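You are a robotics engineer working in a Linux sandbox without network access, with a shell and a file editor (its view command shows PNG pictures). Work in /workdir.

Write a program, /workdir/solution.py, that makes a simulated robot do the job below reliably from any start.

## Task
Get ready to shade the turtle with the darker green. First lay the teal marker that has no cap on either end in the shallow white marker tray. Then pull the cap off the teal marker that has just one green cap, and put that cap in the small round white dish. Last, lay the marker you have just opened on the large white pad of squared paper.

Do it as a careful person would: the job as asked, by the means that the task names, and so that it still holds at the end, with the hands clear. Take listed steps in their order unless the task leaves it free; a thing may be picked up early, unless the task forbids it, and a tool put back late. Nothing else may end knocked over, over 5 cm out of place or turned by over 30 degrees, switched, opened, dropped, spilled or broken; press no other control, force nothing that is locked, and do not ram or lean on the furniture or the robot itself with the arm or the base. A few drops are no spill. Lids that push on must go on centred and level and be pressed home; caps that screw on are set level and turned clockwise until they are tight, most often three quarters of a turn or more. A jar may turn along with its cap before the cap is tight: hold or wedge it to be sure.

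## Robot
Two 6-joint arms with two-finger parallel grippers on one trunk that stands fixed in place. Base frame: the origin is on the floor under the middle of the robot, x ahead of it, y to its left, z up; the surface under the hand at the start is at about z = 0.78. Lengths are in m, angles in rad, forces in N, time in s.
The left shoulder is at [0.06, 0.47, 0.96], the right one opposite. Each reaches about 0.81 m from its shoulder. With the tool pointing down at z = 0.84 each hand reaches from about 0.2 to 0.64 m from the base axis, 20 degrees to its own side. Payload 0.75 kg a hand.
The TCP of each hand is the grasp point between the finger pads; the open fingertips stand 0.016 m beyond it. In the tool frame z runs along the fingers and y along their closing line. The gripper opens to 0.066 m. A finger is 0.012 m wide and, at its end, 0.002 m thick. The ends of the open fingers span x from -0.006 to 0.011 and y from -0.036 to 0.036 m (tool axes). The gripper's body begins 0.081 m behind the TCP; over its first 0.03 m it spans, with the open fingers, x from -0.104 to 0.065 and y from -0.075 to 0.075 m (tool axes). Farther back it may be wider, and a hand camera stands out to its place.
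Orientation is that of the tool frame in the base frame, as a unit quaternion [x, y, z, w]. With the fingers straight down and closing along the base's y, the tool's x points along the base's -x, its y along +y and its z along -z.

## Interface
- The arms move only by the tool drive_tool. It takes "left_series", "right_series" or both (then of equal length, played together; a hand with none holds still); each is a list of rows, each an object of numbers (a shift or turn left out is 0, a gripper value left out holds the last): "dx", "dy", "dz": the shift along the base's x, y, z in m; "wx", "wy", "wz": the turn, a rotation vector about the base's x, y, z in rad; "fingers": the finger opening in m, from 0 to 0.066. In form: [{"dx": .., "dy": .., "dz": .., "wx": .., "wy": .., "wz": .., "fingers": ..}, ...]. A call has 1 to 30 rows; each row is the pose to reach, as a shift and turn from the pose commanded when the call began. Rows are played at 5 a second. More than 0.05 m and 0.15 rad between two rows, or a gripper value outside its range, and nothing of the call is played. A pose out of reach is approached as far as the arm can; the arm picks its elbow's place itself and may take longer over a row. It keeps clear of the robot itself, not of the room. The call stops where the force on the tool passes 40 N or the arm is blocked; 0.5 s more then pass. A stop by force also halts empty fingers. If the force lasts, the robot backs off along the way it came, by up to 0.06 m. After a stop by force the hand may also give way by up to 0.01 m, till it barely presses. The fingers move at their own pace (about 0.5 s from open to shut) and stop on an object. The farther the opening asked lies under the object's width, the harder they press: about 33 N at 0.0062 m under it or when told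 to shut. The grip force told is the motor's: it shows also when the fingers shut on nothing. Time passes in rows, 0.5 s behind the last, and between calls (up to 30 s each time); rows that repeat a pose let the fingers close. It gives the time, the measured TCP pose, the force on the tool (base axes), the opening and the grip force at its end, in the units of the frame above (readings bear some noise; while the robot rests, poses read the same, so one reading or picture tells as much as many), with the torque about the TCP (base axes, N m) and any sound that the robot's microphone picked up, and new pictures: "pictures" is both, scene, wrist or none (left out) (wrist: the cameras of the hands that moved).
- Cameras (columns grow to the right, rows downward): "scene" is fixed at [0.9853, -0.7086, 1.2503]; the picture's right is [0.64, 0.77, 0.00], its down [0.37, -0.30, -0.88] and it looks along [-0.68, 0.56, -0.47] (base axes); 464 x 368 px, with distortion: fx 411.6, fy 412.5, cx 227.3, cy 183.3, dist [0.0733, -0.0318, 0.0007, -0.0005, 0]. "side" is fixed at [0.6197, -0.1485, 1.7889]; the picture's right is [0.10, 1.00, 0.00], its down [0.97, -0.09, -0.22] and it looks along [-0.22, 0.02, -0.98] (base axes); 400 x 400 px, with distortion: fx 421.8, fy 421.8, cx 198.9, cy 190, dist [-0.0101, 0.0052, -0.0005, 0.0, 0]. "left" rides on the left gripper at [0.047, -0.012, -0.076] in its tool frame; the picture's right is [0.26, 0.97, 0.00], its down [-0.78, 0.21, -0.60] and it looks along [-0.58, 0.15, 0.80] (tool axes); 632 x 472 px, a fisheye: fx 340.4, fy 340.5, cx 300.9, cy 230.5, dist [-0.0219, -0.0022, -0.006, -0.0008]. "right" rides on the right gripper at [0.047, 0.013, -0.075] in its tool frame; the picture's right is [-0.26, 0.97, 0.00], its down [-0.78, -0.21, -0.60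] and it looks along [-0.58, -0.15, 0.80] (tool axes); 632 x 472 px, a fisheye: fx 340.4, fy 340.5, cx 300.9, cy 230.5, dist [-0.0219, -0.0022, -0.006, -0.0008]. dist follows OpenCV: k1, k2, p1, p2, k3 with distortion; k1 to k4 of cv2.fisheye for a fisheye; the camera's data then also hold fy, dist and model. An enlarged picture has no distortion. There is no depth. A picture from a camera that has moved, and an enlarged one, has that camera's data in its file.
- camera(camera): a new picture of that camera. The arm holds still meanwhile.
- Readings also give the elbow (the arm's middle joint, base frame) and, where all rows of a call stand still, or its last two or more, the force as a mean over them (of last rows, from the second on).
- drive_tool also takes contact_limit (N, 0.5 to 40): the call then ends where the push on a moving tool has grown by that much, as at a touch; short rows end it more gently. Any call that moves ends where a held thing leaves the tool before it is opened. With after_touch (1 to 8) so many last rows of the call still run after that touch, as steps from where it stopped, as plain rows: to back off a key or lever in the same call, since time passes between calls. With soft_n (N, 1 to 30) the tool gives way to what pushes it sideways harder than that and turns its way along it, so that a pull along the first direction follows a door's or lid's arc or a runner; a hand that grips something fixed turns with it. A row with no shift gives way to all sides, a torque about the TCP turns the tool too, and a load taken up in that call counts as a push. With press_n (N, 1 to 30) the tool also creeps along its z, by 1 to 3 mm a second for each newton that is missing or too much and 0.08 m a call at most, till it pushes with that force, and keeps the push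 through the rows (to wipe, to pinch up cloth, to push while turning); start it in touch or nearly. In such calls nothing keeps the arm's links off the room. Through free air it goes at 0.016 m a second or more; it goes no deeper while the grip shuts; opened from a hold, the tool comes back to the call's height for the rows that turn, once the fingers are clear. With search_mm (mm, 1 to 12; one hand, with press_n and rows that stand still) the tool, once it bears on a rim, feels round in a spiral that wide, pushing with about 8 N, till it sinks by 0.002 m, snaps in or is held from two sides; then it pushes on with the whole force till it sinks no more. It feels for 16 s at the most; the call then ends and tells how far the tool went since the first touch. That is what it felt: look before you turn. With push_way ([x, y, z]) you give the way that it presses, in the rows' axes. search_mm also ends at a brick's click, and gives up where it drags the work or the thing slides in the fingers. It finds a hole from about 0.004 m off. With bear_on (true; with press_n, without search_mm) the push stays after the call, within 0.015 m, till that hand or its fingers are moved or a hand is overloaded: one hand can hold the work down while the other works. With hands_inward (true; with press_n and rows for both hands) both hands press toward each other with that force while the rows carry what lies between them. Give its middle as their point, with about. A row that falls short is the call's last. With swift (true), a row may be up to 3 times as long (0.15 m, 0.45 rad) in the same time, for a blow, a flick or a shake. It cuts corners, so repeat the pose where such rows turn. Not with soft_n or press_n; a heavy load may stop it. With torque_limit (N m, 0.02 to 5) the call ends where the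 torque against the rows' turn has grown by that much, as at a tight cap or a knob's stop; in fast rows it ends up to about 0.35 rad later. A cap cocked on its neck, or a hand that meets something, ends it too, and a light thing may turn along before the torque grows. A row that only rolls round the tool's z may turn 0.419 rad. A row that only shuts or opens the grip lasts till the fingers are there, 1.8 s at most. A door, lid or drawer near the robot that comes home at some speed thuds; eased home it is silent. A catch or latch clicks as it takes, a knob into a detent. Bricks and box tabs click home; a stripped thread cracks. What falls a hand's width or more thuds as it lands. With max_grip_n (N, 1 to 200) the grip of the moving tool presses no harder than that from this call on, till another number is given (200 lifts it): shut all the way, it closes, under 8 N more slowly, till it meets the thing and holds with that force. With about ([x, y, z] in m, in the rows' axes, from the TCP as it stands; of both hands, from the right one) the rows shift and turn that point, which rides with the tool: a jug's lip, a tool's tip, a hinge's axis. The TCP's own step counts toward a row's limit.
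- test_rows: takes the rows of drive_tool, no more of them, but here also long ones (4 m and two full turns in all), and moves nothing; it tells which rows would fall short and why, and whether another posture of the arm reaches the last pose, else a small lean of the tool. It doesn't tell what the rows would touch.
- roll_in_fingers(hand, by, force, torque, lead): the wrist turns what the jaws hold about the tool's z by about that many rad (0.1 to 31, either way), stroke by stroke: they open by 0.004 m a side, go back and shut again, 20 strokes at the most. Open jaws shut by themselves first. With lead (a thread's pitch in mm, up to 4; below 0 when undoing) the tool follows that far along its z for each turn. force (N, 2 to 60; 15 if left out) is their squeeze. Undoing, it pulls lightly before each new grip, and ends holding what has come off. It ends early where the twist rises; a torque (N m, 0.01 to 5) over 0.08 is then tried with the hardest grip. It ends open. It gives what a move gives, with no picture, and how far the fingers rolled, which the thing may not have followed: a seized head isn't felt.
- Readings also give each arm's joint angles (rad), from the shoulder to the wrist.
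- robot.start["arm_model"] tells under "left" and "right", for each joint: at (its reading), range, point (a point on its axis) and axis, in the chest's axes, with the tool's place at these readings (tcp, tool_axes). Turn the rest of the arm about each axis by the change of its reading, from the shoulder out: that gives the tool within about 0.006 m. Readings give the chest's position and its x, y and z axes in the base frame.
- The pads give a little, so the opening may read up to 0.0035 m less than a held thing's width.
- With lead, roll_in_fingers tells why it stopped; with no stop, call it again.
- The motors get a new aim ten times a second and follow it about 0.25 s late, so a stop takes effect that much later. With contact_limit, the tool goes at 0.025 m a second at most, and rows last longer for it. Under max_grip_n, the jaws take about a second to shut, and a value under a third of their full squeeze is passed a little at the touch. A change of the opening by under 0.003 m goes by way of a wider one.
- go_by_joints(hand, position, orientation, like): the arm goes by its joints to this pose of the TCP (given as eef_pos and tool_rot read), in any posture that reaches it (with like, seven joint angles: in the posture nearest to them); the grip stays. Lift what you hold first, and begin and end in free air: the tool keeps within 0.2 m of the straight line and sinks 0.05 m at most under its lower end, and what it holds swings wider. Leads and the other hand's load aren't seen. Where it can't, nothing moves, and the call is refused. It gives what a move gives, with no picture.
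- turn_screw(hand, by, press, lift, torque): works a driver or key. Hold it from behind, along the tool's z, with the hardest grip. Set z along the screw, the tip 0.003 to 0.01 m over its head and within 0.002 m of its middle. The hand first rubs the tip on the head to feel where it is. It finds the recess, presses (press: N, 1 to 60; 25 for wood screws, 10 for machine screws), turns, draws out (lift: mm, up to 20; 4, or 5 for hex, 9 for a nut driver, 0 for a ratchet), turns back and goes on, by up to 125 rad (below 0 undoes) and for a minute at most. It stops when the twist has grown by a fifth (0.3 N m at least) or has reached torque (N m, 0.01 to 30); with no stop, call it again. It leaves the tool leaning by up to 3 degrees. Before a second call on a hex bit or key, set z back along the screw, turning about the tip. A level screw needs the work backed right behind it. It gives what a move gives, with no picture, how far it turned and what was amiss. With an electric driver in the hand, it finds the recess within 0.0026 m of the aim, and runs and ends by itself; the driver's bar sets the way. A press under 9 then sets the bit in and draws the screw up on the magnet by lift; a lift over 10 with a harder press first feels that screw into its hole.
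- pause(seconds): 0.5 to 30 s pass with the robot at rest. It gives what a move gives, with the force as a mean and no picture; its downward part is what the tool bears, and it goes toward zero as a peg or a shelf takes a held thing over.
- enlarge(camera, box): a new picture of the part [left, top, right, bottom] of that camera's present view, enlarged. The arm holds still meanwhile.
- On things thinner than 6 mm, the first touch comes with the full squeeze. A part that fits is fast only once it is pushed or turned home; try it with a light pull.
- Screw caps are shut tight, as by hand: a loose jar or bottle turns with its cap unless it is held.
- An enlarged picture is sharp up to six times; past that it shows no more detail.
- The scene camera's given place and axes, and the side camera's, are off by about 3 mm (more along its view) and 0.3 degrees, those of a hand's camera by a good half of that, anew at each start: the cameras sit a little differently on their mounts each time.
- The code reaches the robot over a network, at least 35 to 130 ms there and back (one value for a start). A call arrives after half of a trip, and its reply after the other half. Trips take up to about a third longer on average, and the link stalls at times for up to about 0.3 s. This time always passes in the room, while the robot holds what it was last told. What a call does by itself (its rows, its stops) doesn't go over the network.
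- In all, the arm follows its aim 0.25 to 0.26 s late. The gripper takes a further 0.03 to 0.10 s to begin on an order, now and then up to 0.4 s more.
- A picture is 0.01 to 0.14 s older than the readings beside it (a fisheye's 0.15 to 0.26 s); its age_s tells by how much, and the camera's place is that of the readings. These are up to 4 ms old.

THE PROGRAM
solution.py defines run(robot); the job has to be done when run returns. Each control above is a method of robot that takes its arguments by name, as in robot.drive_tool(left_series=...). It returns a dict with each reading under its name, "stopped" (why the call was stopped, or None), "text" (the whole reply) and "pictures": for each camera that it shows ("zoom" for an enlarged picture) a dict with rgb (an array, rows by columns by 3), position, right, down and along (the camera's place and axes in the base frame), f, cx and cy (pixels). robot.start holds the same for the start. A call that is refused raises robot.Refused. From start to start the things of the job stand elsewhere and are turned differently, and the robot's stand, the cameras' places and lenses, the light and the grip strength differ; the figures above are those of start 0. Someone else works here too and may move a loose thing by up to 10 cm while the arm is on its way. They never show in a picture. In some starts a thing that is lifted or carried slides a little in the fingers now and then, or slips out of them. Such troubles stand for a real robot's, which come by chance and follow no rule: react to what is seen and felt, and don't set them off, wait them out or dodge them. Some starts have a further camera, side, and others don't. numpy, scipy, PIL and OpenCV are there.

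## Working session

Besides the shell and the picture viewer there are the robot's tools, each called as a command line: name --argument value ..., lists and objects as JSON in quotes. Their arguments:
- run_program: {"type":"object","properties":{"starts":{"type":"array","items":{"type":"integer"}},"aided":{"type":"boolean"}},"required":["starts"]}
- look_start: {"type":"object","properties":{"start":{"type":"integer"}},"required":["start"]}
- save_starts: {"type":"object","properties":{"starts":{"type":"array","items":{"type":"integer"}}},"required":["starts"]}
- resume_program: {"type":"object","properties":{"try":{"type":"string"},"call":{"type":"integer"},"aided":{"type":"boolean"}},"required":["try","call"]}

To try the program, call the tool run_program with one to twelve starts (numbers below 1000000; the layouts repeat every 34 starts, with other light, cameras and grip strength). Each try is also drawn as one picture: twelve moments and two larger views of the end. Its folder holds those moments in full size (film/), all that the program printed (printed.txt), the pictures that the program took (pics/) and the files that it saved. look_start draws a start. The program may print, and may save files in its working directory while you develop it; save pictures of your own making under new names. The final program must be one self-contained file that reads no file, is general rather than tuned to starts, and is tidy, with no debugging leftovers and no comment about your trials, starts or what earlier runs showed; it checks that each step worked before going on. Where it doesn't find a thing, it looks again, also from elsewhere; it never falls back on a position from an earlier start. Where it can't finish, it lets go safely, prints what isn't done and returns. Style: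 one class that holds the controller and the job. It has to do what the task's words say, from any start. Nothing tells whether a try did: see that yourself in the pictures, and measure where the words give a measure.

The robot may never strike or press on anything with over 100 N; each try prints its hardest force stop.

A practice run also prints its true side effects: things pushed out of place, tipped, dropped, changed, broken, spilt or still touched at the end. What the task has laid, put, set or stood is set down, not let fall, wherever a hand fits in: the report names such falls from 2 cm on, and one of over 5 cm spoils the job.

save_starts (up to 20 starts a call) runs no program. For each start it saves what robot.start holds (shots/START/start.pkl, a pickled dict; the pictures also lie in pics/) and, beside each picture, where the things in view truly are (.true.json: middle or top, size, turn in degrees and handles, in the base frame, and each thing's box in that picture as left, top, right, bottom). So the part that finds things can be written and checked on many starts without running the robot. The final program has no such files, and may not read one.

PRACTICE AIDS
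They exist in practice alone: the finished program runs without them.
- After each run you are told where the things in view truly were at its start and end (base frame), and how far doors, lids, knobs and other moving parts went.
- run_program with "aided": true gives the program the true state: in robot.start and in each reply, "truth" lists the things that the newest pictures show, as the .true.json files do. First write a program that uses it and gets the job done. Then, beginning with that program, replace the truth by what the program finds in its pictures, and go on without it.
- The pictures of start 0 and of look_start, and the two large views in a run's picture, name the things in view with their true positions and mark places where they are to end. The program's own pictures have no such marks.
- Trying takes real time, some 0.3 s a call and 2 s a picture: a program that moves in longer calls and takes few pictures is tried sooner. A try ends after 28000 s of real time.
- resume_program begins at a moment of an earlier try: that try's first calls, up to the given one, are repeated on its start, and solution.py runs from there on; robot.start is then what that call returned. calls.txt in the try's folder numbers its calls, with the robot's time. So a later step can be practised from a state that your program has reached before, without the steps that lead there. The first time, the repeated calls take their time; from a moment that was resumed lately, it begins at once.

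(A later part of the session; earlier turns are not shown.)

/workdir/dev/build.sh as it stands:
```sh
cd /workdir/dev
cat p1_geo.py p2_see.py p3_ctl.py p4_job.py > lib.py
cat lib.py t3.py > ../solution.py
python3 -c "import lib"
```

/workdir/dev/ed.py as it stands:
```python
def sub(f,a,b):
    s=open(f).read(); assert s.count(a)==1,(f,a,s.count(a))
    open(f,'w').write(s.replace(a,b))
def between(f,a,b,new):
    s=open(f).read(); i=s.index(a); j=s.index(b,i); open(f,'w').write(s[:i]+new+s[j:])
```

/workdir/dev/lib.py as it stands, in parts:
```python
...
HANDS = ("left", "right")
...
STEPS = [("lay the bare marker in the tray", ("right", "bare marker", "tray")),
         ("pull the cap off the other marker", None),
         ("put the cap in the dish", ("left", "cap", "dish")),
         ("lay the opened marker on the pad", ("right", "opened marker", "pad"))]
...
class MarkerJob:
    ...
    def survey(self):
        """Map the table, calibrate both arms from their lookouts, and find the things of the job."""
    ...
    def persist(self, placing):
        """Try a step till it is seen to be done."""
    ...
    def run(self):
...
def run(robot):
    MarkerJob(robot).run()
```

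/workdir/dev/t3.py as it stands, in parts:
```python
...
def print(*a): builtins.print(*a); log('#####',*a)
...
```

View /workdir/runs/016_start102/film.png

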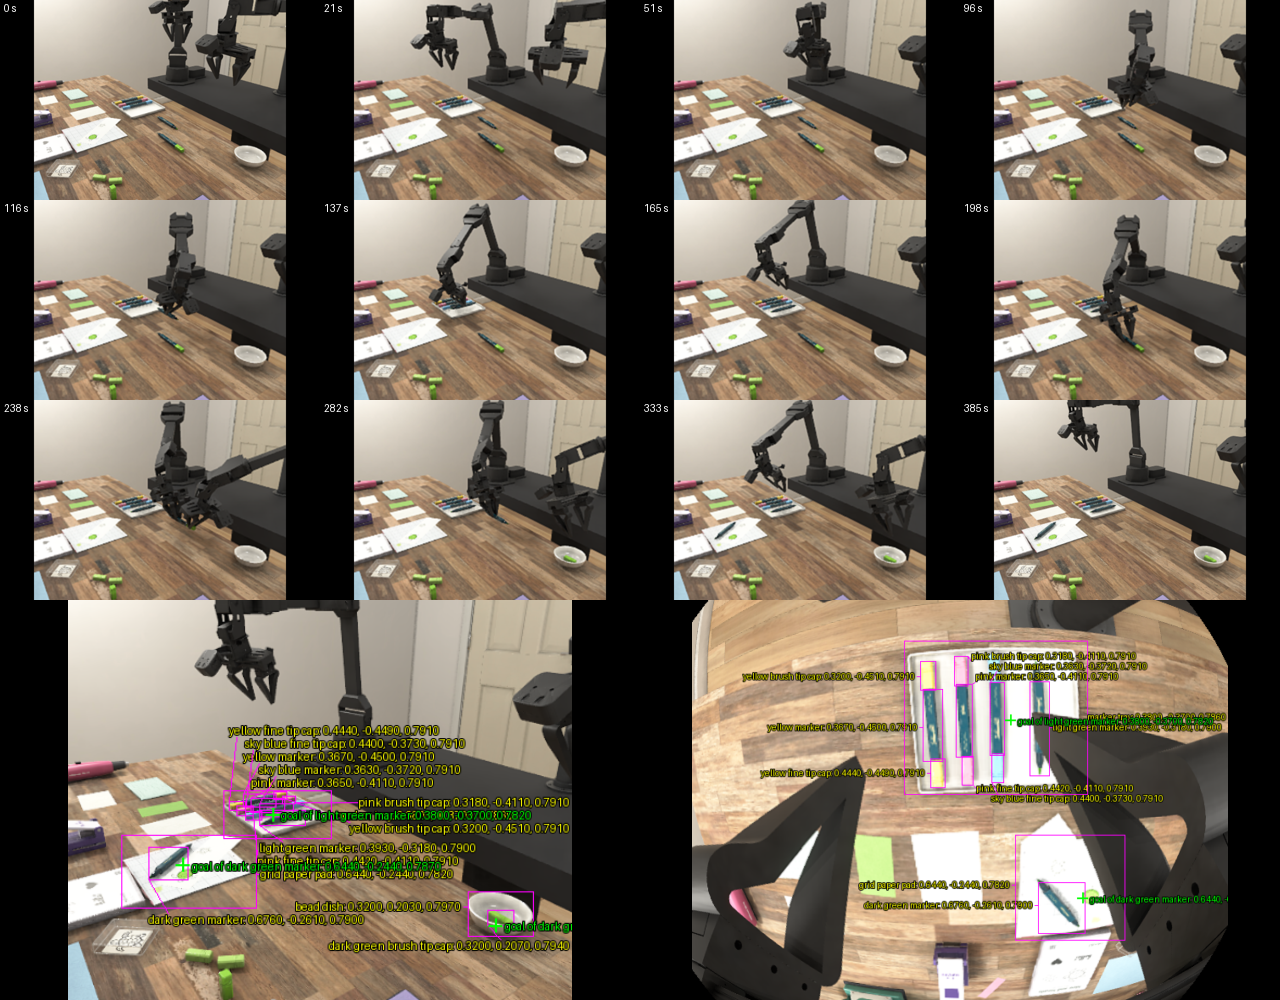

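```bash
cd /workdir; ls runs/016_start102 runs/016_start102/film; ls runs/016_start102/pics | wc -l; cat runs/016_start*/printed.txt | sort | uniq -c; sed -n 95,135p runs/016_start102/calls.txt | cut -c1-200
```

```text
runs/016_start102:
calls.txt
film
film.png
pics
printed.txt
solution.py

runs/016_start102/film:
00_0s.png
01_21s.png
02_51s.png
03_96s.png
04_116s.png
05_137s.png
06_165s.png
07_198s.png
08_238s.png
09_282s.png
10_333s.png
11_385s.png
124
     12 The job is done.
95 223.5 s drive_tool
96 224.6 s pause
97 224.7 s camera
98 227.5 s pause
99 227.6 s camera
100 231.7 s drive_tool
101 232.8 s pause
102 233.0 s camera
103 235.1 s pause
104 235.2 s camera
105 238.0 s drive_tool
106 241.6 s drive_tool
107 242.7 s pause
108 242.8 s camera
109 244.9 s pause
110 245.1 s camera
111 250.3 s drive_tool
112 251.4 s pause
113 251.5 s camera
114 254.0 s drive_tool
115 255.1 s pause
116 255.2 s camera
117 257.9 s drive_tool
118 259.8 s drive_tool
119 260.9 s pause
120 261.0 s camera
121 262.7 s drive_tool
122 265.7 s drive_tool
123 273.3 s drive_tool
124 276.4 s drive_tool
125 277.9 s drive_tool
126 279.0 s pause
127 279.1 s camera
128 282.3 s pause
129 282.4 s camera
130 291.0 s drive_tool
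131 292.1 s pause
132 292.2 s camera
133 293.3 s enlarge
134 298.3 s drive_tool
135 300.2 s drive_tool
```

```bash
cd /workdir; for s in 111 102 104 112; do echo == $s; awk '{c=substr($4,1,1); if($4=="drive_tool")c="d"; if($4=="pause")c=""; if($4=="camera")c="C"; if($4=="enlarge")c="E"; printf "%s", c} END{print ""}' runs/016_start$s/calls.txt; done; ls runs/016_start112/pics | head -150 | tr '\n' ' '
```

```text
== 111
dEEECCdCCdCCdCCddCdddCddCddCddCdCEddCEddddCCEddCdddCddCddCddCdddCCdCCdCCddCCdCddCddddCCdCEddCEddddCCEdCCEdCCdCCEdd
== 102
dEEECCdCCdCCdCCddCdddCddCddCddCdCEdCEddCEddddCCEddCdddCddCddCddCdddCCdCCdCCddCCdCdCddCdddddCCdCEddCEddddCCEddCCEdCCddCCEddd
== 104
dEEECCdCCdCCdCCdCCddCdddCddCddCddCdCEddCEddddCCEddCdddCddCddCddCdddCCdCCdCCdCCddCCddCddCdCdddddCCdCEddCEddddCCEdCCEdCCdCCEdd
== 112
dEEECCdCCdCCdCCdCCddCdddCddCddCddCdCEddCEddddCCEddCdddCddCddCddCdddCCdCCdCCdCCdCCdCCddCCddddCddCdddddCCdCEddCEddddCCEdCCEdCCdCCEdd
000_left.json 000_left.png 000_right.json 000_right.png 000_scene.json 000_scene.png 000_side.json 000_side.png 002_zoom.json 002_zoom.png 003_zoom.json 003_zoom.png 004_zoom.json 004_zoom.png 007_left.json 007_left.png 009_right.json 009_right.png 013_left.json 013_left.png 015_right.json 015_right.png 019_left.json 019_left.png 022_right.json 022_right.png 026_left.json 026_left.png 029_right.json 029_right.png 033_left.json 033_left.png 035_right.json 035_right.png 041_right.json 041_right.png 048_right.json 048_right.png 053_right.json 053_right.png 058_right.json 058_right.png 063_right.json 063_right.png 067_right.json 067_right.png 068_zoom.json 068_zoom.png 073_right.json 073_right.png 074_zoom.json 074_zoom.png 082_right.json 082_right.png 084_right.json 084_right.png 085_zoom.json 085_zoom.png 090_right.json 090_right.png 096_right.json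 096_right.png 101_right.json 101_right.png 106_right.json 106_right.png 110_right.json 110_right.png 116_left.json 116_left.png 118_right.json 118_right.png 122_left.json 122_left.png 124_right.json 124_right.png 127_left.json 127_left.png 129_right.json 129_right.png 133_left.json 133_left.png 135_right.json 135_right.png 138_left.json 138_left.png 140_right.json 140_right.png 144_left.json 144_left.png 146_right.json 146_right.png 150_left.json 150_left.png 153_right.json 153_right.png 159_left.json 159_left.png 164_left.json 164_left.png 172_left.json 172_left.png 174_left.json 174_left.png 178_right.json 178_right.png 179_zoom.json 179_zoom.png 183_right.json 183_right.png 184_zoom.json 184_zoom.png 191_right.json 191_right.png 193_right.json 193_right.png 194_zoom.json 194_zoom.png 198_right.json 198_right.png 200_right.json 200_right.png 201_zoom.json 201_zoom.png 204_left.json 204_left.png 206_left.json 206_left.png 210_right.json 210_right.png 212_right.json 212_right.png 213_zoom.json 213_zoom.png 
```

View /workdir/runs/016_start112/film.png

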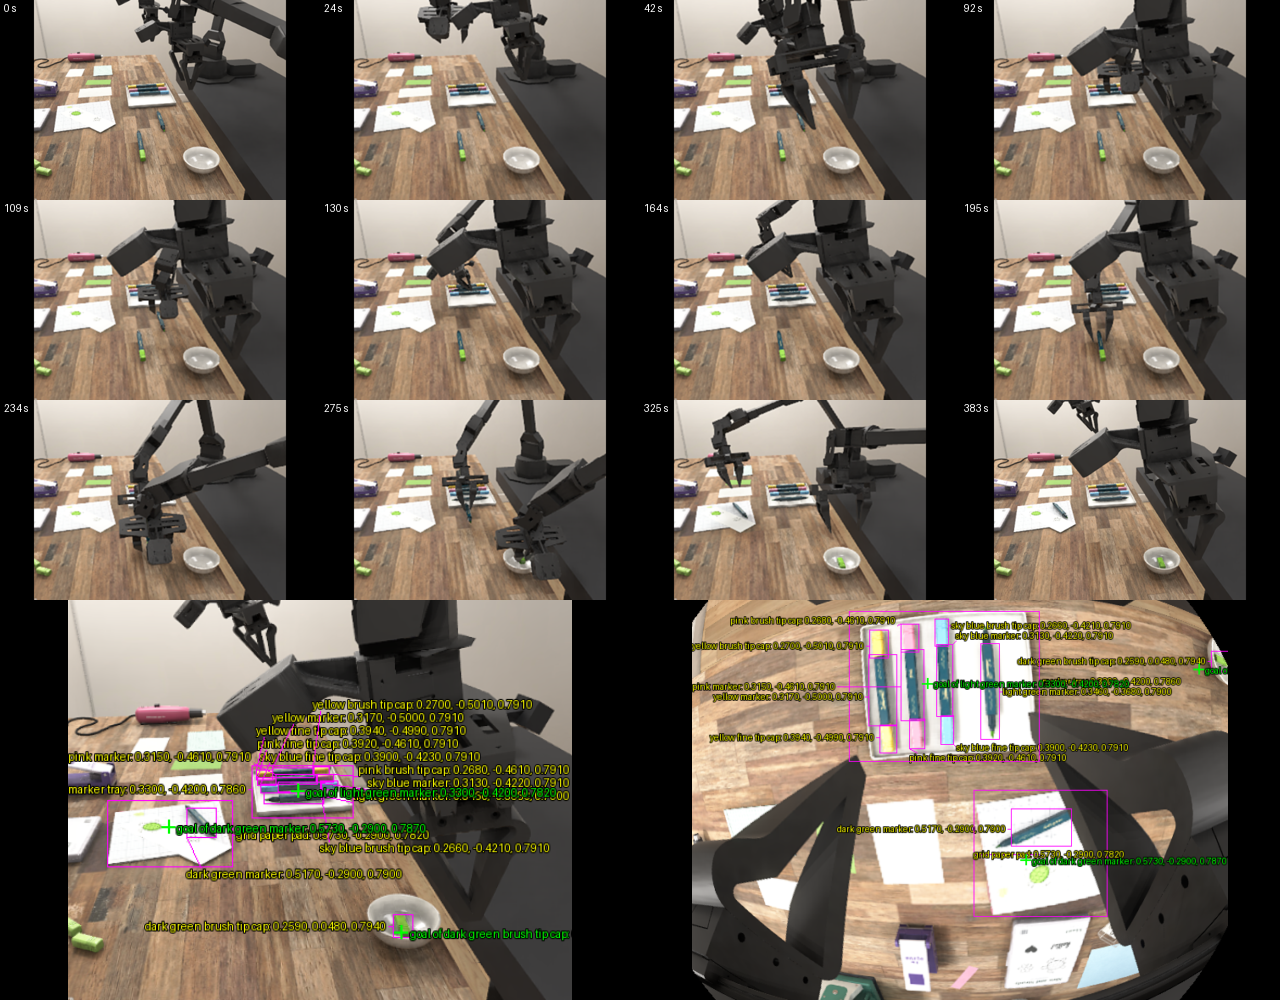

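```bash
cd /workdir/dev; cp lib.py lib_v3.py; sh build.sh; tail -3 ../solution.py
```

```text
    j=Dev(Spy(robot)); j.views=[]; t=_time.time()
    try: j.run()
    finally: pickle.dump(j.views,open('views.pkl','wb')); log('real',_time.time()-t,'cpu',_time.process_time())
```

run_program --starts '[102,104,112]' --aided true

```text
start 102: the program ran to its end; ended at 373 s after 165 calls; force stops 0; side effects: none; picture: runs/017_start102/film.png
truly, at the start (base frame, m): light green marker middle [0.37, -0.135, 0.786], turned 0.0 degrees; marker tray top [0.38, -0.37, 0.782], turned 90.0 degrees; dark green marker middle [0.45, -0.015, 0.787], turned 0.0 degrees; dark green brush tip cap middle [0.45, 0.032, 0.787], turned 0.0 degrees; bead dish top [0.317, 0.202, 0.787], turned -168.0 degrees; grid paper pad middle [0.644, -0.244, 0.782], turned 1.0 degrees; bead dish middle [0.317, 0.202, 0.797], turned -168.0 degrees; sky blue brush tip cap middle [0.316, -0.371, 0.791], turned 89.0 degrees; sky blue marker middle [0.363, -0.372, 0.791], turned 89.0 degrees; marker tray middle [0.38, -0.37, 0.786], turned 90.0 degrees; pink brush tip cap middle [0.318, -0.411, 0.791], turned 90.0 degrees; stamp scrubber middle [0.575, 0.29, 0.786], turned -88.0 degrees; pink marker middle [0.365, -0.411, 0.791], turned 90.0 degrees; sky blue fine tip cap middle [0.44, -0.373, 0.791], turned -91.0 degrees; yellow brush tip cap middle [0.32, -0.451, 0.791], turned 91.0 degrees; pink fine tip cap middle [0.442, -0.411, 0.791], turned -90.0 degrees
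truly, at the end (base frame, m): light green marker middle [0.392, -0.319, 0.79], turned -91.0 degrees; marker tray top [0.38, -0.37, 0.782], turned 90.0 degrees; dark green marker middle [0.677, -0.266, 0.79], turned -53.0 degrees; dark green brush tip cap middle [0.317, 0.2, 0.794], turned 0.0 degrees; bead dish top [0.317, 0.202, 0.787], turned -169.0 degrees; grid paper pad middle [0.644, -0.244, 0.782], turned 1.0 degrees; pink marker middle [0.365, -0.411, 0.791], turned 90.0 degrees; sky blue marker middle [0.363, -0.372, 0.791], turned 89.0 degrees; yellow marker middle [0.367, -0.45, 0.791], turned 91.0 degrees; bead dish middle [0.317, 0.202, 0.797], turned -169.0 degrees; pink fine tip cap middle [0.442, -0.411, 0.791], turned -90.0 degrees; sky blue fine tip cap middle [0.44, -0.373, 0.791], turned -91.0 degrees; pink brush tip cap middle [0.318, -0.411, 0.791], turned 90.0 degrees; yellow fine tip cap middle [0.444, -0.449, 0.791], turned -89.0 degrees; marker tray middle [0.38, -0.37, 0.786], turned 90.0 degrees; yellow brush tip cap middle [0.32, -0.451, 0.791], turned 91.0 degrees
truly, parts that move: spray button slides from 0 (shut) to 6 (open) mm: -0 at the start, -0 to -0 on the way, -0 at the end; turtle stamp case lid turns from 0 (shut) to 178 (open) degrees: -0 at the start, -0 to -0 on the way, -0 at the end; square punch ram slides from 0 (shut) to 8 (open) mm: -0 at the start, -0 to -0 on the way, -0 at the end; square punch lever turns from 0 (shut) to 20 (open) degrees: -0 at the start, -0 to -0 on the way, -0 at the end
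The job is done.

start 104: the program ran to its end; ended at 351 s after 164 calls; force stops 0; side effects: none; picture: runs/017_start104/film.png
truly, at the start (base frame, m): light green marker middle [0.32, -0.235, 0.786], turned 0.0 degrees; marker tray top [0.33, -0.47, 0.782], turned 90.0 degrees; dark green marker middle [0.4, -0.115, 0.787], turned 0.0 degrees; dark green brush tip cap middle [0.4, -0.068, 0.787], turned 0.0 degrees; bead dish top [0.257, 0.011, 0.787], turned -6.0 degrees; grid paper pad middle [0.533, -0.29, 0.782], turned -92.0 degrees; bead dish middle [0.257, 0.011, 0.797], turned -6.0 degrees; sky blue marker middle [0.313, -0.472, 0.791], turned 89.0 degrees; sky blue brush tip cap middle [0.266, -0.471, 0.791], turned 89.0 degrees; marker tray middle [0.33, -0.47, 0.786], turned 90.0 degrees; sky blue fine tip cap middle [0.39, -0.473, 0.791], turned -91.0 degrees; pink marker middle [0.315, -0.511, 0.791], turned 90.0 degrees; pink brush tip cap middle [0.268, -0.511, 0.791], turned 90.0 degrees; pink fine tip cap middle [0.392, -0.511, 0.791], turned -90.0 degrees; yellow marker middle [0.317, -0.55, 0.791], turned 91.0 degrees; yellow brush tip cap middle [0.27, -0.551, 0.791], turned 91.0 degrees
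truly, at the end (base frame, m): light green marker middle [0.344, -0.419, 0.79], turned -91.0 degrees; marker tray top [0.33, -0.47, 0.782], turned 90.0 degrees; dark green marker middle [0.494, -0.294, 0.79], turned 35.0 degrees; dark green brush tip cap middle [0.257, 0.01, 0.794], turned 0.0 degrees; bead dish top [0.257, 0.011, 0.787], turned -6.0 degrees; grid paper pad middle [0.533, -0.29, 0.782], turned -92.0 degrees; sky blue fine tip cap middle [0.39, -0.473, 0.791], turned -91.0 degrees; sky blue marker middle [0.313, -0.472, 0.791], turned 89.0 degrees; pink fine tip cap middle [0.392, -0.511, 0.791], turned -90.0 degrees; marker tray middle [0.33, -0.47, 0.786], turned 90.0 degrees; pink marker middle [0.315, -0.511, 0.791], turned 90.0 degrees; sky blue brush tip cap middle [0.266, -0.471, 0.791], turned 89.0 degrees; yellow fine tip cap middle [0.394, -0.549, 0.791], turned -89.0 degrees; stamp cleaner spray middle [0.53, 0.325, 0.83], turned -90.0 degrees; yellow marker middle [0.317, -0.55, 0.791], turned 91.0 degrees; pink brush tip cap middle [0.268, -0.511, 0.791], turned 90.0 degrees
truly, parts that move: spray button slides from 0 (shut) to 6 (open) mm: -0 at the start, -0 to -0 on the way, -0 at the end
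The job is done.

start 112: the program ran to its end; ended at 359 s after 168 calls; force stops 0; side effects: none; picture: runs/017_start112/film.png
truly, at the start (base frame, m): light green marker middle [0.32, -0.185, 0.786], turned 0.0 degrees; marker tray top [0.33, -0.42, 0.782], turned 90.0 degrees; dark green marker middle [0.4, -0.065, 0.787], turned 0.0 degrees; dark green brush tip cap middle [0.4, -0.018, 0.787], turned 0.0 degrees; bead dish top [0.259, 0.045, 0.787], turned -164.0 degrees; grid paper pad middle [0.573, -0.29, 0.782], turned -83.0 degrees; bead dish middle [0.259, 0.045, 0.797], turned -164.0 degrees; sky blue marker middle [0.313, -0.422, 0.791], turned 89.0 degrees; marker tray middle [0.33, -0.42, 0.786], turned 90.0 degrees; sky blue fine tip cap middle [0.39, -0.423, 0.791], turned -91.0 degrees; sky blue brush tip cap middle [0.266, -0.421, 0.791], turned 89.0 degrees; pink marker middle [0.315, -0.461, 0.791], turned 90.0 degrees; pink brush tip cap middle [0.268, -0.461, 0.791], turned 90.0 degrees; pink fine tip cap middle [0.392, -0.461, 0.791], turned -90.0 degrees; yellow marker middle [0.317, -0.5, 0.791], turned 91.0 degrees; yellow fine tip cap middle [0.394, -0.499, 0.791], turned -89.0 degrees
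truly, at the end (base frame, m): light green marker middle [0.344, -0.368, 0.79], turned -91.0 degrees; marker tray top [0.33, -0.42, 0.782], turned 90.0 degrees; dark green marker middle [0.521, -0.289, 0.79], turned 23.0 degrees; dark green brush tip cap middle [0.26, 0.043, 0.794], turned 0.0 degrees; bead dish top [0.259, 0.045, 0.787], turned -164.0 degrees; grid paper pad middle [0.573, -0.29, 0.782], turned -83.0 degrees; sky blue fine tip cap middle [0.39, -0.423, 0.791], turned -91.0 degrees; pink fine tip cap middle [0.392, -0.461, 0.791], turned -90.0 degrees; sky blue marker middle [0.313, -0.422, 0.791], turned 89.0 degrees; pink marker middle [0.315, -0.461, 0.791], turned 90.0 degrees; marker tray middle [0.33, -0.42, 0.786], turned 90.0 degrees; yellow fine tip cap middle [0.394, -0.499, 0.791], turned -89.0 degrees; yellow marker middle [0.317, -0.5, 0.791], turned 91.0 degrees; sky blue brush tip cap middle [0.266, -0.421, 0.791], turned 89.0 degrees; pink brush tip cap middle [0.268, -0.461, 0.791], turned 90.0 degrees; yellow brush tip cap middle [0.27, -0.501, 0.791], turned 91.0 degrees
truly, parts that move: spray button slides from 0 (shut) to 6 (open) mm: -0 at the start, -0 to -0 on the way, -0 at the end; square punch ram slides from 0 (shut) to 8 (open) mm: -0 at the start, -0 to -0 on the way, -0 at the end; turtle stamp case lid turns from 0 (shut) to 178 (open) degrees: -0 at the start, -0 to -0 on the way, -0 at the end
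The job is done.
```

```bash
cd /workdir; for s in 102 112; do echo == $s; awk '/=== step None/{p=1} /=== step \(.right., .opened/{if(p)exit} p' runs/017_start$s/log.txt | grep -v cand | sed -n '18,200p' | cut -c1-175; done
```

```text
== 102
  identify capped marker [25] 0.14 2.0s FOUND m0.89 s0.92 ERR [ 4.  -1.8 -0.5] true yaw 0.0 tilt 90
   fingers right 0.0 0.012 32.6
   move right [455.1 -35.9 824. ] yaw 91 err [-1.  -0.5 -2.8] 0.7 F [-1.5, -2.4, -9.6] op 0.012 t 211.3
look 26 right call 87 [455.3 -35.6 822.3] 0 off [-1.2 -0.1  0.2  2.8 -0.8  0.6] loc [-0.2 -0.2 -0.1]
  grip right capped marker [26] OK m0.93 s0.62 shift [-0.4  0.  -1.9] rot [0.  2.3 0.4] pitch -2.0 ERR [ 3.8 -1.  -1. ] true yaw 1.0 tilt 90
   move right [380.  -66.  825.6] yaw 90 err [0.9 1.8 1.1] 0.6 F [14.2, 12.1, -5.2] op 0.012 t 216.4
   fingers left 0.04 0.04 0.0
   move left [380.6  74.7 895.5] yaw -90 err [-0.3 -2.3  1.5] 0.5 F [-12.0, 12.9, 0.1] op 0.04 t 223.1
look 27 left call 92 [380.1  71.2 897.3] 0 off [-2.5 -0.5  0.3  6.2 -0.8 -2.3] loc [-0.5 -0.1 -0.3]
look 28 right call 94 [380.2 -64.8 828.4] 0 off [-1.2 -0.1  0.2  2.8 -0.8  0.6] loc [-0.  -0.3  0.1]
  grip right capped marker [27, 28] OK m0.85 s0.66 shift [-0.4 -0.  -2.3] rot [ 0.  -0.3  0.5] pitch 2.8 ERR [ 4.2 -1.3 -0.9] true yaw 0.0 tilt 88
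   move left [380.1  29.1 855.6] yaw -90 err [ 0.1  1.9 -0.6] 0.4 F [-11.3, 14.6, 1.9] op 0.04 t 231.9
look 29 left call 97 [379.9  30.5 855. ] 0 off [-2.4 -0.5  0.3  6.2 -0.8 -2.3] loc [-0.7 -0.  -0.3]
look 30 right call 99 [380.3 -64.4 829.2] 0 off [-1.2 -0.1  0.2  2.8 -0.8  0.6] loc [ 0.1 -0.2 -0.3]
  grip right capped marker [29, 30] OK m0.86 s0.71 shift [-0.4  0.  -0.7] rot [0.  0.4 0.2] pitch 2.1 ERR [ 4.3 -1.  -0.8] true yaw 0.0 tilt 87
   move left [380.5   4.5 831. ] yaw -90 err [-0.4  0.1 -0.5] 0.3 F [-10.4, 16.0, 3.0] op 0.04 t 240.5
look 31 left call 102 [380.4   4.3 830.8] 0 off [-2.4 -0.5  0.3  6.2 -0.8 -2.3] loc [-0.6  0.2 -0.2]
look 32 right call 104 [380.4 -64.3 831.4] 0 off [-1.2 -0.1  0.2  2.8 -0.8  0.6] loc [ 0.1 -0.3  0.2]
  grip right capped marker [31, 32] OK m0.88 s0.75 shift [-0.8 -0.  -1.5] rot [0.  0.  0.3] pitch 2.7 ERR [ 4.5 -2.2 -0.2] true yaw 0.0 tilt 87
   fingers left 0.0 0.0132 33.0
   move left [382.2  43.5 833.1] yaw -90 err [ 1.6  0.3 -1.1] 0.2 F [12.3, -15.7, -4.5] op 0.0132 t 250.8
   move right [380.1 -84.1 830.8] yaw 90 err [ 0.2 -1.1  0.4] 0.3 F [13.0, 12.5, -7.4] op 0.012 t 250.8
look 33 left call 108 [384.3  43.8 832.4] 0 off [-2.4 -0.5  0.3  6.2 -0.8 -2.3] loc [-0.1 -0.   0.1]
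look 34 right call 110 [380.1 -85.3 831.5] 0 off [-1.3 -0.1  0.2  2.8 -0.8  0.6] loc [0.  0.1 0.2]
  grip left cap [33, 34] OK m0.92 s0.57 shift [-1.5 -2.2  0.9] rot [ 0.  -0.  -0.2] pitch 0.4 ERR [ 5.1 -1.  -1.5] true yaw 1.0 tilt 87
  grip right opened marker [33, 34] OK m0.93 s0.61 shift [ 0.  -0.8 -1. ] rot [0.  2.3 0.6] pitch 0.7 ERR [ 4.8 -0.4 -0. ] true yaw 0.0 tilt 88
=== step ('left', 'cap', 'dish')
   move left [323.6 198.2 827.6] yaw -90 err [ 0.5 -1.5 -1. ] 0.3 F [12.0, -9.7, -4.7] op 0.0132 t 259.0
look 35 left call 113 [326.2 196.2 826.4] 0 off [-2.4 -0.4  0.1  6.2 -0.7 -2.3] loc [ 1.6 -0.2 -0.3]
  grip left cap [35] OK m0.69 s0.58 shift [-1.1 -1.5  4. ] rot [-0.  -0.   0.1] pitch 0.0 ERR [ 5.7 -2.2  2.4] true yaw 0.0 tilt 87
  identify dish [35] 0.14 0.0s FOUND m0.95 s0.58 ERR [ 5.3 -1.2  0. ] true yaw -168.0 tilt 0
   move left [323.8 201.2 797.5] yaw -90 err [-1.2  2.3  1.4] 0.3 F [2.2, -2.8, 6.7] op 0.0132 t 263.1
   move left [323.8 201.2 789.5] yaw -90 err [ 1.3 -1.1  1. ] 0.2 F [-9.7, 7.7, 5.7] op 0.0132 t 264.9
look 36 left call 117 [324.4 199.3 790.4] 0 off [-2.4 -0.4  0.1  6.2 -0.7 -2.3] loc [ 1.6 -0.2 -0.3]
  grip left cap [36] OK m0.70 s0.55 shift [-1.1 -1.5  1.7] rot [-0. -0.  0.] pitch 0.2 ERR [ 5.9 -2.1  0.1] true yaw 0.0 tilt 87
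  identify dish [36] 0.14 0.0s FOUND m0.92 s0.52 ERR [ 5.3 -0.8  0. ] true yaw -168.0 tilt 0
   fingers left 0.026 0.0262 0.1
   move left [325.3 198.7 870. ] yaw -90 err [-1.7  1.2 -3. ] 0.2 F [-2.4, 1.3, -10.7] op 0.0262 t 270.8
   move left [322.9 191.4 890.5] yaw -90 err [-0.1 -1.6  1.3] 0.1 F [-1.2, 1.8, -10.5] op 0.0262 t 273.7
   fingers left 0.066 0.0663 0.0
look 37 left call 123 [322.5 189.3 892.9] 0 off [-2.4 -0.4  0.1  6.2 -0.7 -2.2] loc [ 1.3  0.  -0.3]
  identify cap [37] 0.14 0.2s FOUND m0.71 s1.00 ERR [ 5.3 -1.7 -0.5] true yaw 0.0 tilt 90
look 38 left call 125 [322.4 189.1 893.7] 0 off [-2.4 -0.4  0.1  6.2 -0.7 -2.2] loc [ 1.   0.2 -0.3]
  identify dish [38] 0.14 0.0s FOUND m0.81 s0.96 ERR [ 4.8 -1.7  0. ] true yaw -169.0 tilt 0
== 112
  identify capped marker [25] 0.14 1.6s FOUND m0.87 s0.91 ERR [-4.1 -2.9 -0.5] true yaw 0.0 tilt 90
   fingers right 0.0 0.0124 32.8
   move right [397.9 -88.5 824. ] yaw 90 err [-0.7 -0.4 -1.4] 0.2 F [-1.4, -1.9, -8.6] op 0.0124 t 206.8
look 26 right call 88 [397.4 -88.2 823.6] 0 off [ 1.6  0.2  0.  -4.3  0.7  4.5] loc [ 0.1 -0.4 -0.2]
  grip right capped marker [26] OK m0.91 s0.60 shift [-0.4 -0.8 -2.7] rot [-0.  -0.6  1.5] pitch 1.1 ERR [-4.4 -2.6 -1.8] true yaw 2.0 tilt 89
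   move right [379.1 -67.1 826.8] yaw 88 err [0.3 0.2 1.4] 0.2 F [-0.2, -3.4, -7.5] op 0.0124 t 211.3
   fingers left 0.04 0.0403 0.1
   move left [380.5  73.8 896.4] yaw -90 err [1.1 1.3 3.2] 0.4 F [-11.5, 12.9, 0.6] op 0.0403 t 217.8
look 27 left call 93 [381.8  74.9 899.7] 0 off [ 0.1  0.2 -0.5  0.4  1.5  2.1] loc [-0.2 -0.  -0. ]
look 28 right call 95 [381.  -64.6 831.9] 0 off [ 1.5  0.2  0.  -4.3  0.7  4.5] loc [ 0.2 -0.4 -0.4]
  grip right capped marker [27, 28] OK m0.79 s0.65 shift [ 0.  -0.  -3.5] rot [ 0.  -2.1  0.9] pitch 2.1 ERR [-4.7 -2.7 -2.1] true yaw -1.0 tilt 90
   move left [381.9  30.8 856.6] yaw -90 err [-0.7 -1.  -0.3] 0.3 F [-10.3, 11.8, 1.8] op 0.0403 t 226.6
look 29 left call 98 [381.6  29.3 856.7] 0 off [ 0.1  0.2 -0.5  0.4  1.5  2.1] loc [ 0.2 -0.   0.2]
look 30 right call 100 [381.4 -63.8 834.1] 0 off [ 1.6  0.2  0.  -4.3  0.7  4.5] loc [ 0.1 -0.4 -0.3]
  grip right capped marker [29, 30] OK m0.79 s0.72 shift [-0.  -0.2 -2.4] rot [ 0.  -1.9  0.2] pitch 2.1 ERR [-5.  -2.9 -0.7] true yaw -1.0 tilt 90
   move left [383.    6.6 834. ] yaw -91 err [ 1.   0.5 -0.2] 0.3 F [-10.6, 13.8, 2.3] op 0.0403 t 234.3
look 31 left call 103 [383.8   6.8 833.2] 0 off [ 0.1  0.2 -0.5  0.3  1.5  2.1] loc [ 0.3 -0.1  0.2]
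look 32 right call 105 [381.5 -62.9 835.4] 0 off [ 1.6  0.2  0.  -4.3  0.7  4.5] loc [ 0.1 -0.1 -0.4]
  grip right capped marker [31, 32] OK m0.85 s0.75 shift [-0.8 -0.3 -3. ] rot [ 0.  -1.3 -0. ] pitch 1.7 ERR [-4.7 -2.7 -2.1] true yaw -1.0 tilt 90
   fingers left 0.0 0.0131 33.2
   move left [385.2  45.2 834.7] yaw -91 err [-1.   0.3 -3.2] 0.4 F [15.1, -15.5, -6.0] op 0.0131 t 243.6
   move right [381.4 -83.8 835.2] yaw 88 err [-0.4  0.7 -0.9] 0.4 F [12.7, 11.3, -4.8] op 0.0121 t 243.6
look 33 left call 109 [383.8  45.8 831.4] 0 off [ 0.1  0.2 -0.5  0.3  1.5  2.2] loc [-0.1  0.   0. ]
look 34 right call 111 [380.9 -83.4 834.7] 0 off [ 1.6  0.2  0.  -4.3  0.7  4.5] loc [ 0.1  0.  -0.2]
  grip left cap [33, 34] OK m0.94 s0.56 shift [-0.8  0.4  0.8] rot [ 0. -0.  0.] pitch 0.0 ERR [-4.9 -2.6 -1.7] true yaw -2.0 tilt 90
  grip right opened marker [33, 34] OK m0.91 s0.58 shift [ 0.7 -1.3 -0.3] rot [0.  1.4 0.9] pitch -1.1 ERR [-4.3 -1.8  0.2] true yaw -2.0 tilt 90
=== step ('left', 'cap', 'dish')
   move right [ 360.  -196.2  834.7] yaw 88 err [-0.2 -1.  -0.6] 0.4 F [11.8, 7.3, -7.1] op 0.0121 t 251.0
   move left [254.2  43.8 827.7] yaw -90 err [0.4 0.3 1. ] 0.7 F [9.8, -14.8, -5.7] op 0.0131 t 254.2
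look 35 left call 115 [255.   43.8 828.9] 0 off [ 0.1  0.2 -0.6  0.3  1.5  2.1] loc [ 0.1 -0.2 -0. ]
  grip left cap [35] OK m0.76 s0.55 shift [-1.1  0.   0.4] rot [-0.   0.  -0.1] pitch -0.6 ERR [-4.  -2.6 -1.8] true yaw 0.0 tilt 89
  identify dish [35] 0.14 0.0s FOUND m0.95 s0.55 ERR [-4.1 -2.6  0. ] true yaw -164.0 tilt 0
   move left [254.9  42.8 801.1] yaw -90 err [-0.1 -0.5  3.2] 0.6 F [0.3, -2.5, 6.2] op 0.0131 t 258.1
   move left [254.9  42.8 793.1] yaw -90 err [ 0.2 -0.2 -0.6] 0.3 F [-7.5, 12.1, 4.6] op 0.0131 t 259.9
look 36 left call 119 [255.8  42.  792.9] 0 off [ 0.1  0.3 -0.6  0.3  1.6  2.1] loc [ 0.1 -0.2  0.2]
  grip left cap [36] OK m0.74 s0.55 shift [-1.5  0.  -0. ] rot [-0. -0.  0.] pitch -0.2 ERR [-4.2 -3.  -2.1] true yaw 0.0 tilt 89
  identify dish [36] 0.14 0.0s FOUND m0.96 s0.47 ERR [-4.1 -2.5  0. ] true yaw -164.0 tilt 0
   TRUTH-MOVED dark green brush tip cap [0.26, 0.045, 0.798] 0.0 -> [0.26, 0.043, 0.794] 0.0
   fingers left 0.026 0.0258 0.0
   move left [256.3  41.  870. ] yaw -90 err [ 0.1  2.  -2.9] 0.6 F [-0.2, 0.1, -9.7] op 0.0258 t 266.1
   move left [254.3  34.5 890.5] yaw -90 err [ 0.2 -2.2  2.1] 0.5 F [5.6, -10.0, -5.3] op 0.0258 t 269.0
   fingers left 0.066 0.0662 0.1
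look 37 left call 125 [254.3  32.5 893.4] 0 off [ 0.1  0.3 -0.6  0.3  1.6  2.1] loc [ 0.1 -0.1 -0.3]
  identify cap [37] 0.14 0.2s FOUND m0.70 s1.00 ERR [-4.2 -2.5 -0.5] true yaw 0.0 tilt 90
look 38 left call 127 [254.2  32.2 894.9] 0 off [ 0.1  0.3 -0.6  0.3  1.6  2.1] loc [ 0.1 -0.  -0. ]
  identify dish [38] 0.14 0.0s FOUND m0.93 s0.83 ERR [-3.8 -2.5  0. ] true yaw -164.0 tilt 0
```

```bash
cd /workdir; python3 - <<'E'
import cv2,numpy as np
p=np.c_[np.arange(20),np.arange(20)].astype(float)
print(cv2.__version__, cv2.findHomography(p,p+np.random.rand(20,2),cv2.RANSAC,2.0))
E
for r in $(ls runs | cut -c1-3 | sort -u); do f=$(ls -d runs/${r}_* | head -1); echo "$r n=$(ls -d runs/${r}_* | wc -l) $(grep -m1 -E '^CARRY|^CRUISE|^LIFT' $f/solution.py | cut -c1-110) faulty=$(grep -c 'class Faulty' $f/solution.py) starts: $(ls -d runs/${r}_* | sed 's/.*start//' | tr '\n' ' ')"; done; grep -l -i "slipped" runs/0{0*,10,11,12}_*/printed.txt 2>/dev/null | while read f; do echo $f; grep -i -m3 -E "slip|STOP" $f | cut -c1-200; done
```

```text
4.12.0 (None, array([[0],
       [0],
       [0],
       [0],
       [0],
       [0],
       [0],
       [0],
       [0],
       [0],
       [0],
       [0],
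       [0],
       [0],
       [0],
       [0],
       [0],
       [0],
       [0],
       [0]], dtype=uint8))
003 n=1  faulty=0 starts: 0 
004 n=3  faulty=0 starts: 13 2 7 
005 n=1  faulty=0 starts: 0 
006 n=1  faulty=0 starts: 0 
007 n=3  faulty=0 starts: 13 2 7 
008 n=1 CARRY, CRUISE = 0.044, 0.09  # the fingertips' height over the table on their way, with a load and without faulty=0 starts: 0 
009 n=4 CARRY, CRUISE = 0.044, 0.09  # the fingertips' height over the table on their way, with a load and without faulty=0 starts: 0 1 2 3 
010 n=12 CARRY, CRUISE = 0.044, 0.09  # the fingertips' height over the table on their way, with a load and without faulty=0 starts: 10 11 12 13 14 2 4 5 6 7 8 9 
011 n=8 CARRY, CRUISE = 0.044, 0.09  # the fingertips' height over the table on their way, with a load and without faulty=0 starts: 13 15 16 17 2 5 8 9 
012 n=8 CARRY, CRUISE = 0.044, 0.09  # the fingertips' height over the table on their way, with a load and without faulty=0 starts: 18 19 20 21 22 23 24 25 
013 n=6 CARRY, CRUISE = 0.044, 0.09  # the fingertips' height over the table on their way, with a load and without faulty=1 starts: 26 27 28 29 30 31 
014 n=6 CARRY, CRUISE = 0.044, 0.09  # the fingertips' height over the table on their way, with a load and without faulty=1 starts: 22 28 30 32 33 34 
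015 n=8 CARRY, CRUISE = 0.044, 0.09  # the fingertips' height over the table on their way, with a load and without faulty=1 starts: 24 33 34 35 36 37 38 39 
016 n=12 CARRY, CRUISE = 0.044, 0.09  # the fingertips' height over the table on their way, with a load and without faulty=0 starts: 102 103 104 105 106 107 108 109 110 111 112 113 
017 n=3 CARRY, CRUISE = 0.044, 0.09  # the fingertips' height over the table on their way, with a load and without faulty=0 starts: 102 104 112 
runs/010_start13/printed.txt
   STOP call 134 393.4 stopped in row 9 (right hand): the held thing left the tool; the commanded pose is now the measured one
The bare marker has slipped out of the right hand.
runs/010_start8/printed.txt
   STOP call 260 695.3 stopped in row 13 (right hand): the held thing left the tool; the commanded pose is now the measured one
The bare marker has slipped out of the right hand.
   STOP call 294 775.7 stopped in row 6 (right hand): the force on the tool passed its limit at 40 N (the readings are from after the stop); the commanded pose is now the me
```

```bash
cd /workdir/dev; python3 - <<'E'
from ed import *
between('p4_job.py',"""    def run(self):
        try:""","""        print("Not done: \"""","""    def run(self):
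        \"\"\"Do the steps in their order, see that they still hold, and take the hands clear whatever has happened.\"\"\"
        try:
            self.survey()
            for deed, placing in STEPS:
                self.persist(placing)
                self.undone.remove(deed)
            for deed, placing in STEPS:
                if placing:
                    self.undone.append(deed)
                    self.persist(placing)
                    self.undone.remove(deed)
        except Exception as reason:
            print(f"Giving up: {reason}.")
        for hand in HANDS:
            for way_out in (self.put_back, self.set_down, self.park):
                try:
                    way_out(hand)
                except (RuntimeError, self.robot.Refused) as reason:
                    print(f"The {hand} hand is hindered: {reason}.")
""")
E
sh build.sh; cp lib.py ../solution.py; awk 'length>120{print FILENAME": "FNR": "length}' lib.py; tail -45 ../solution.py; rm -f /workdir/runs/0{09,10,11,13,14}_*/views.pkl
```

```text
        self.grip_cap()
        along = self.held_pose("right")[1][:, 0]
        self.grips["right"].name = "opened marker"
        self.move({hand: (self.pose(hand)[0] + way * along, self.pose(hand)[1])
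                   for hand, way in (("left", 0.04), ("right", -0.02))}, 0.004)
        views = [self.look(hand) for hand in HANDS]
        return all(self.check_grip(hand, views) for hand in HANDS)

    # ------------------------------------------------------------ the whole job

    def persist(self, placing):
        """Try a step till it is seen to be done."""
        for _ in range(7):
            try:
                if self.put(*placing) if placing else self.uncap():
                    return
            except (RuntimeError, self.robot.Refused) as setback:
                print(f"Setback: {setback}.")
        raise RuntimeError("too many setbacks")

    def run(self):
        """Do the steps in their order, see that they still hold, and take the hands clear whatever has happened."""
        try:
            self.survey()
            for deed, placing in STEPS:
                self.persist(placing)
                self.undone.remove(deed)
            for deed, placing in STEPS:
                if placing:
                    self.undone.append(deed)
                    self.persist(placing)
                    self.undone.remove(deed)
        except Exception as reason:
            print(f"Giving up: {reason}.")
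        for hand in HANDS:
            for way_out in (self.put_back, self.set_down, self.park):
                try:
                    way_out(hand)
                except (RuntimeError, self.robot.Refused) as reason:
                    print(f"The {hand} hand is hindered: {reason}.")
        print("Not done: " + "; ".join(self.undone) + "." if self.undone else "The job is done.")


def run(robot):
    MarkerJob(robot).run()
```

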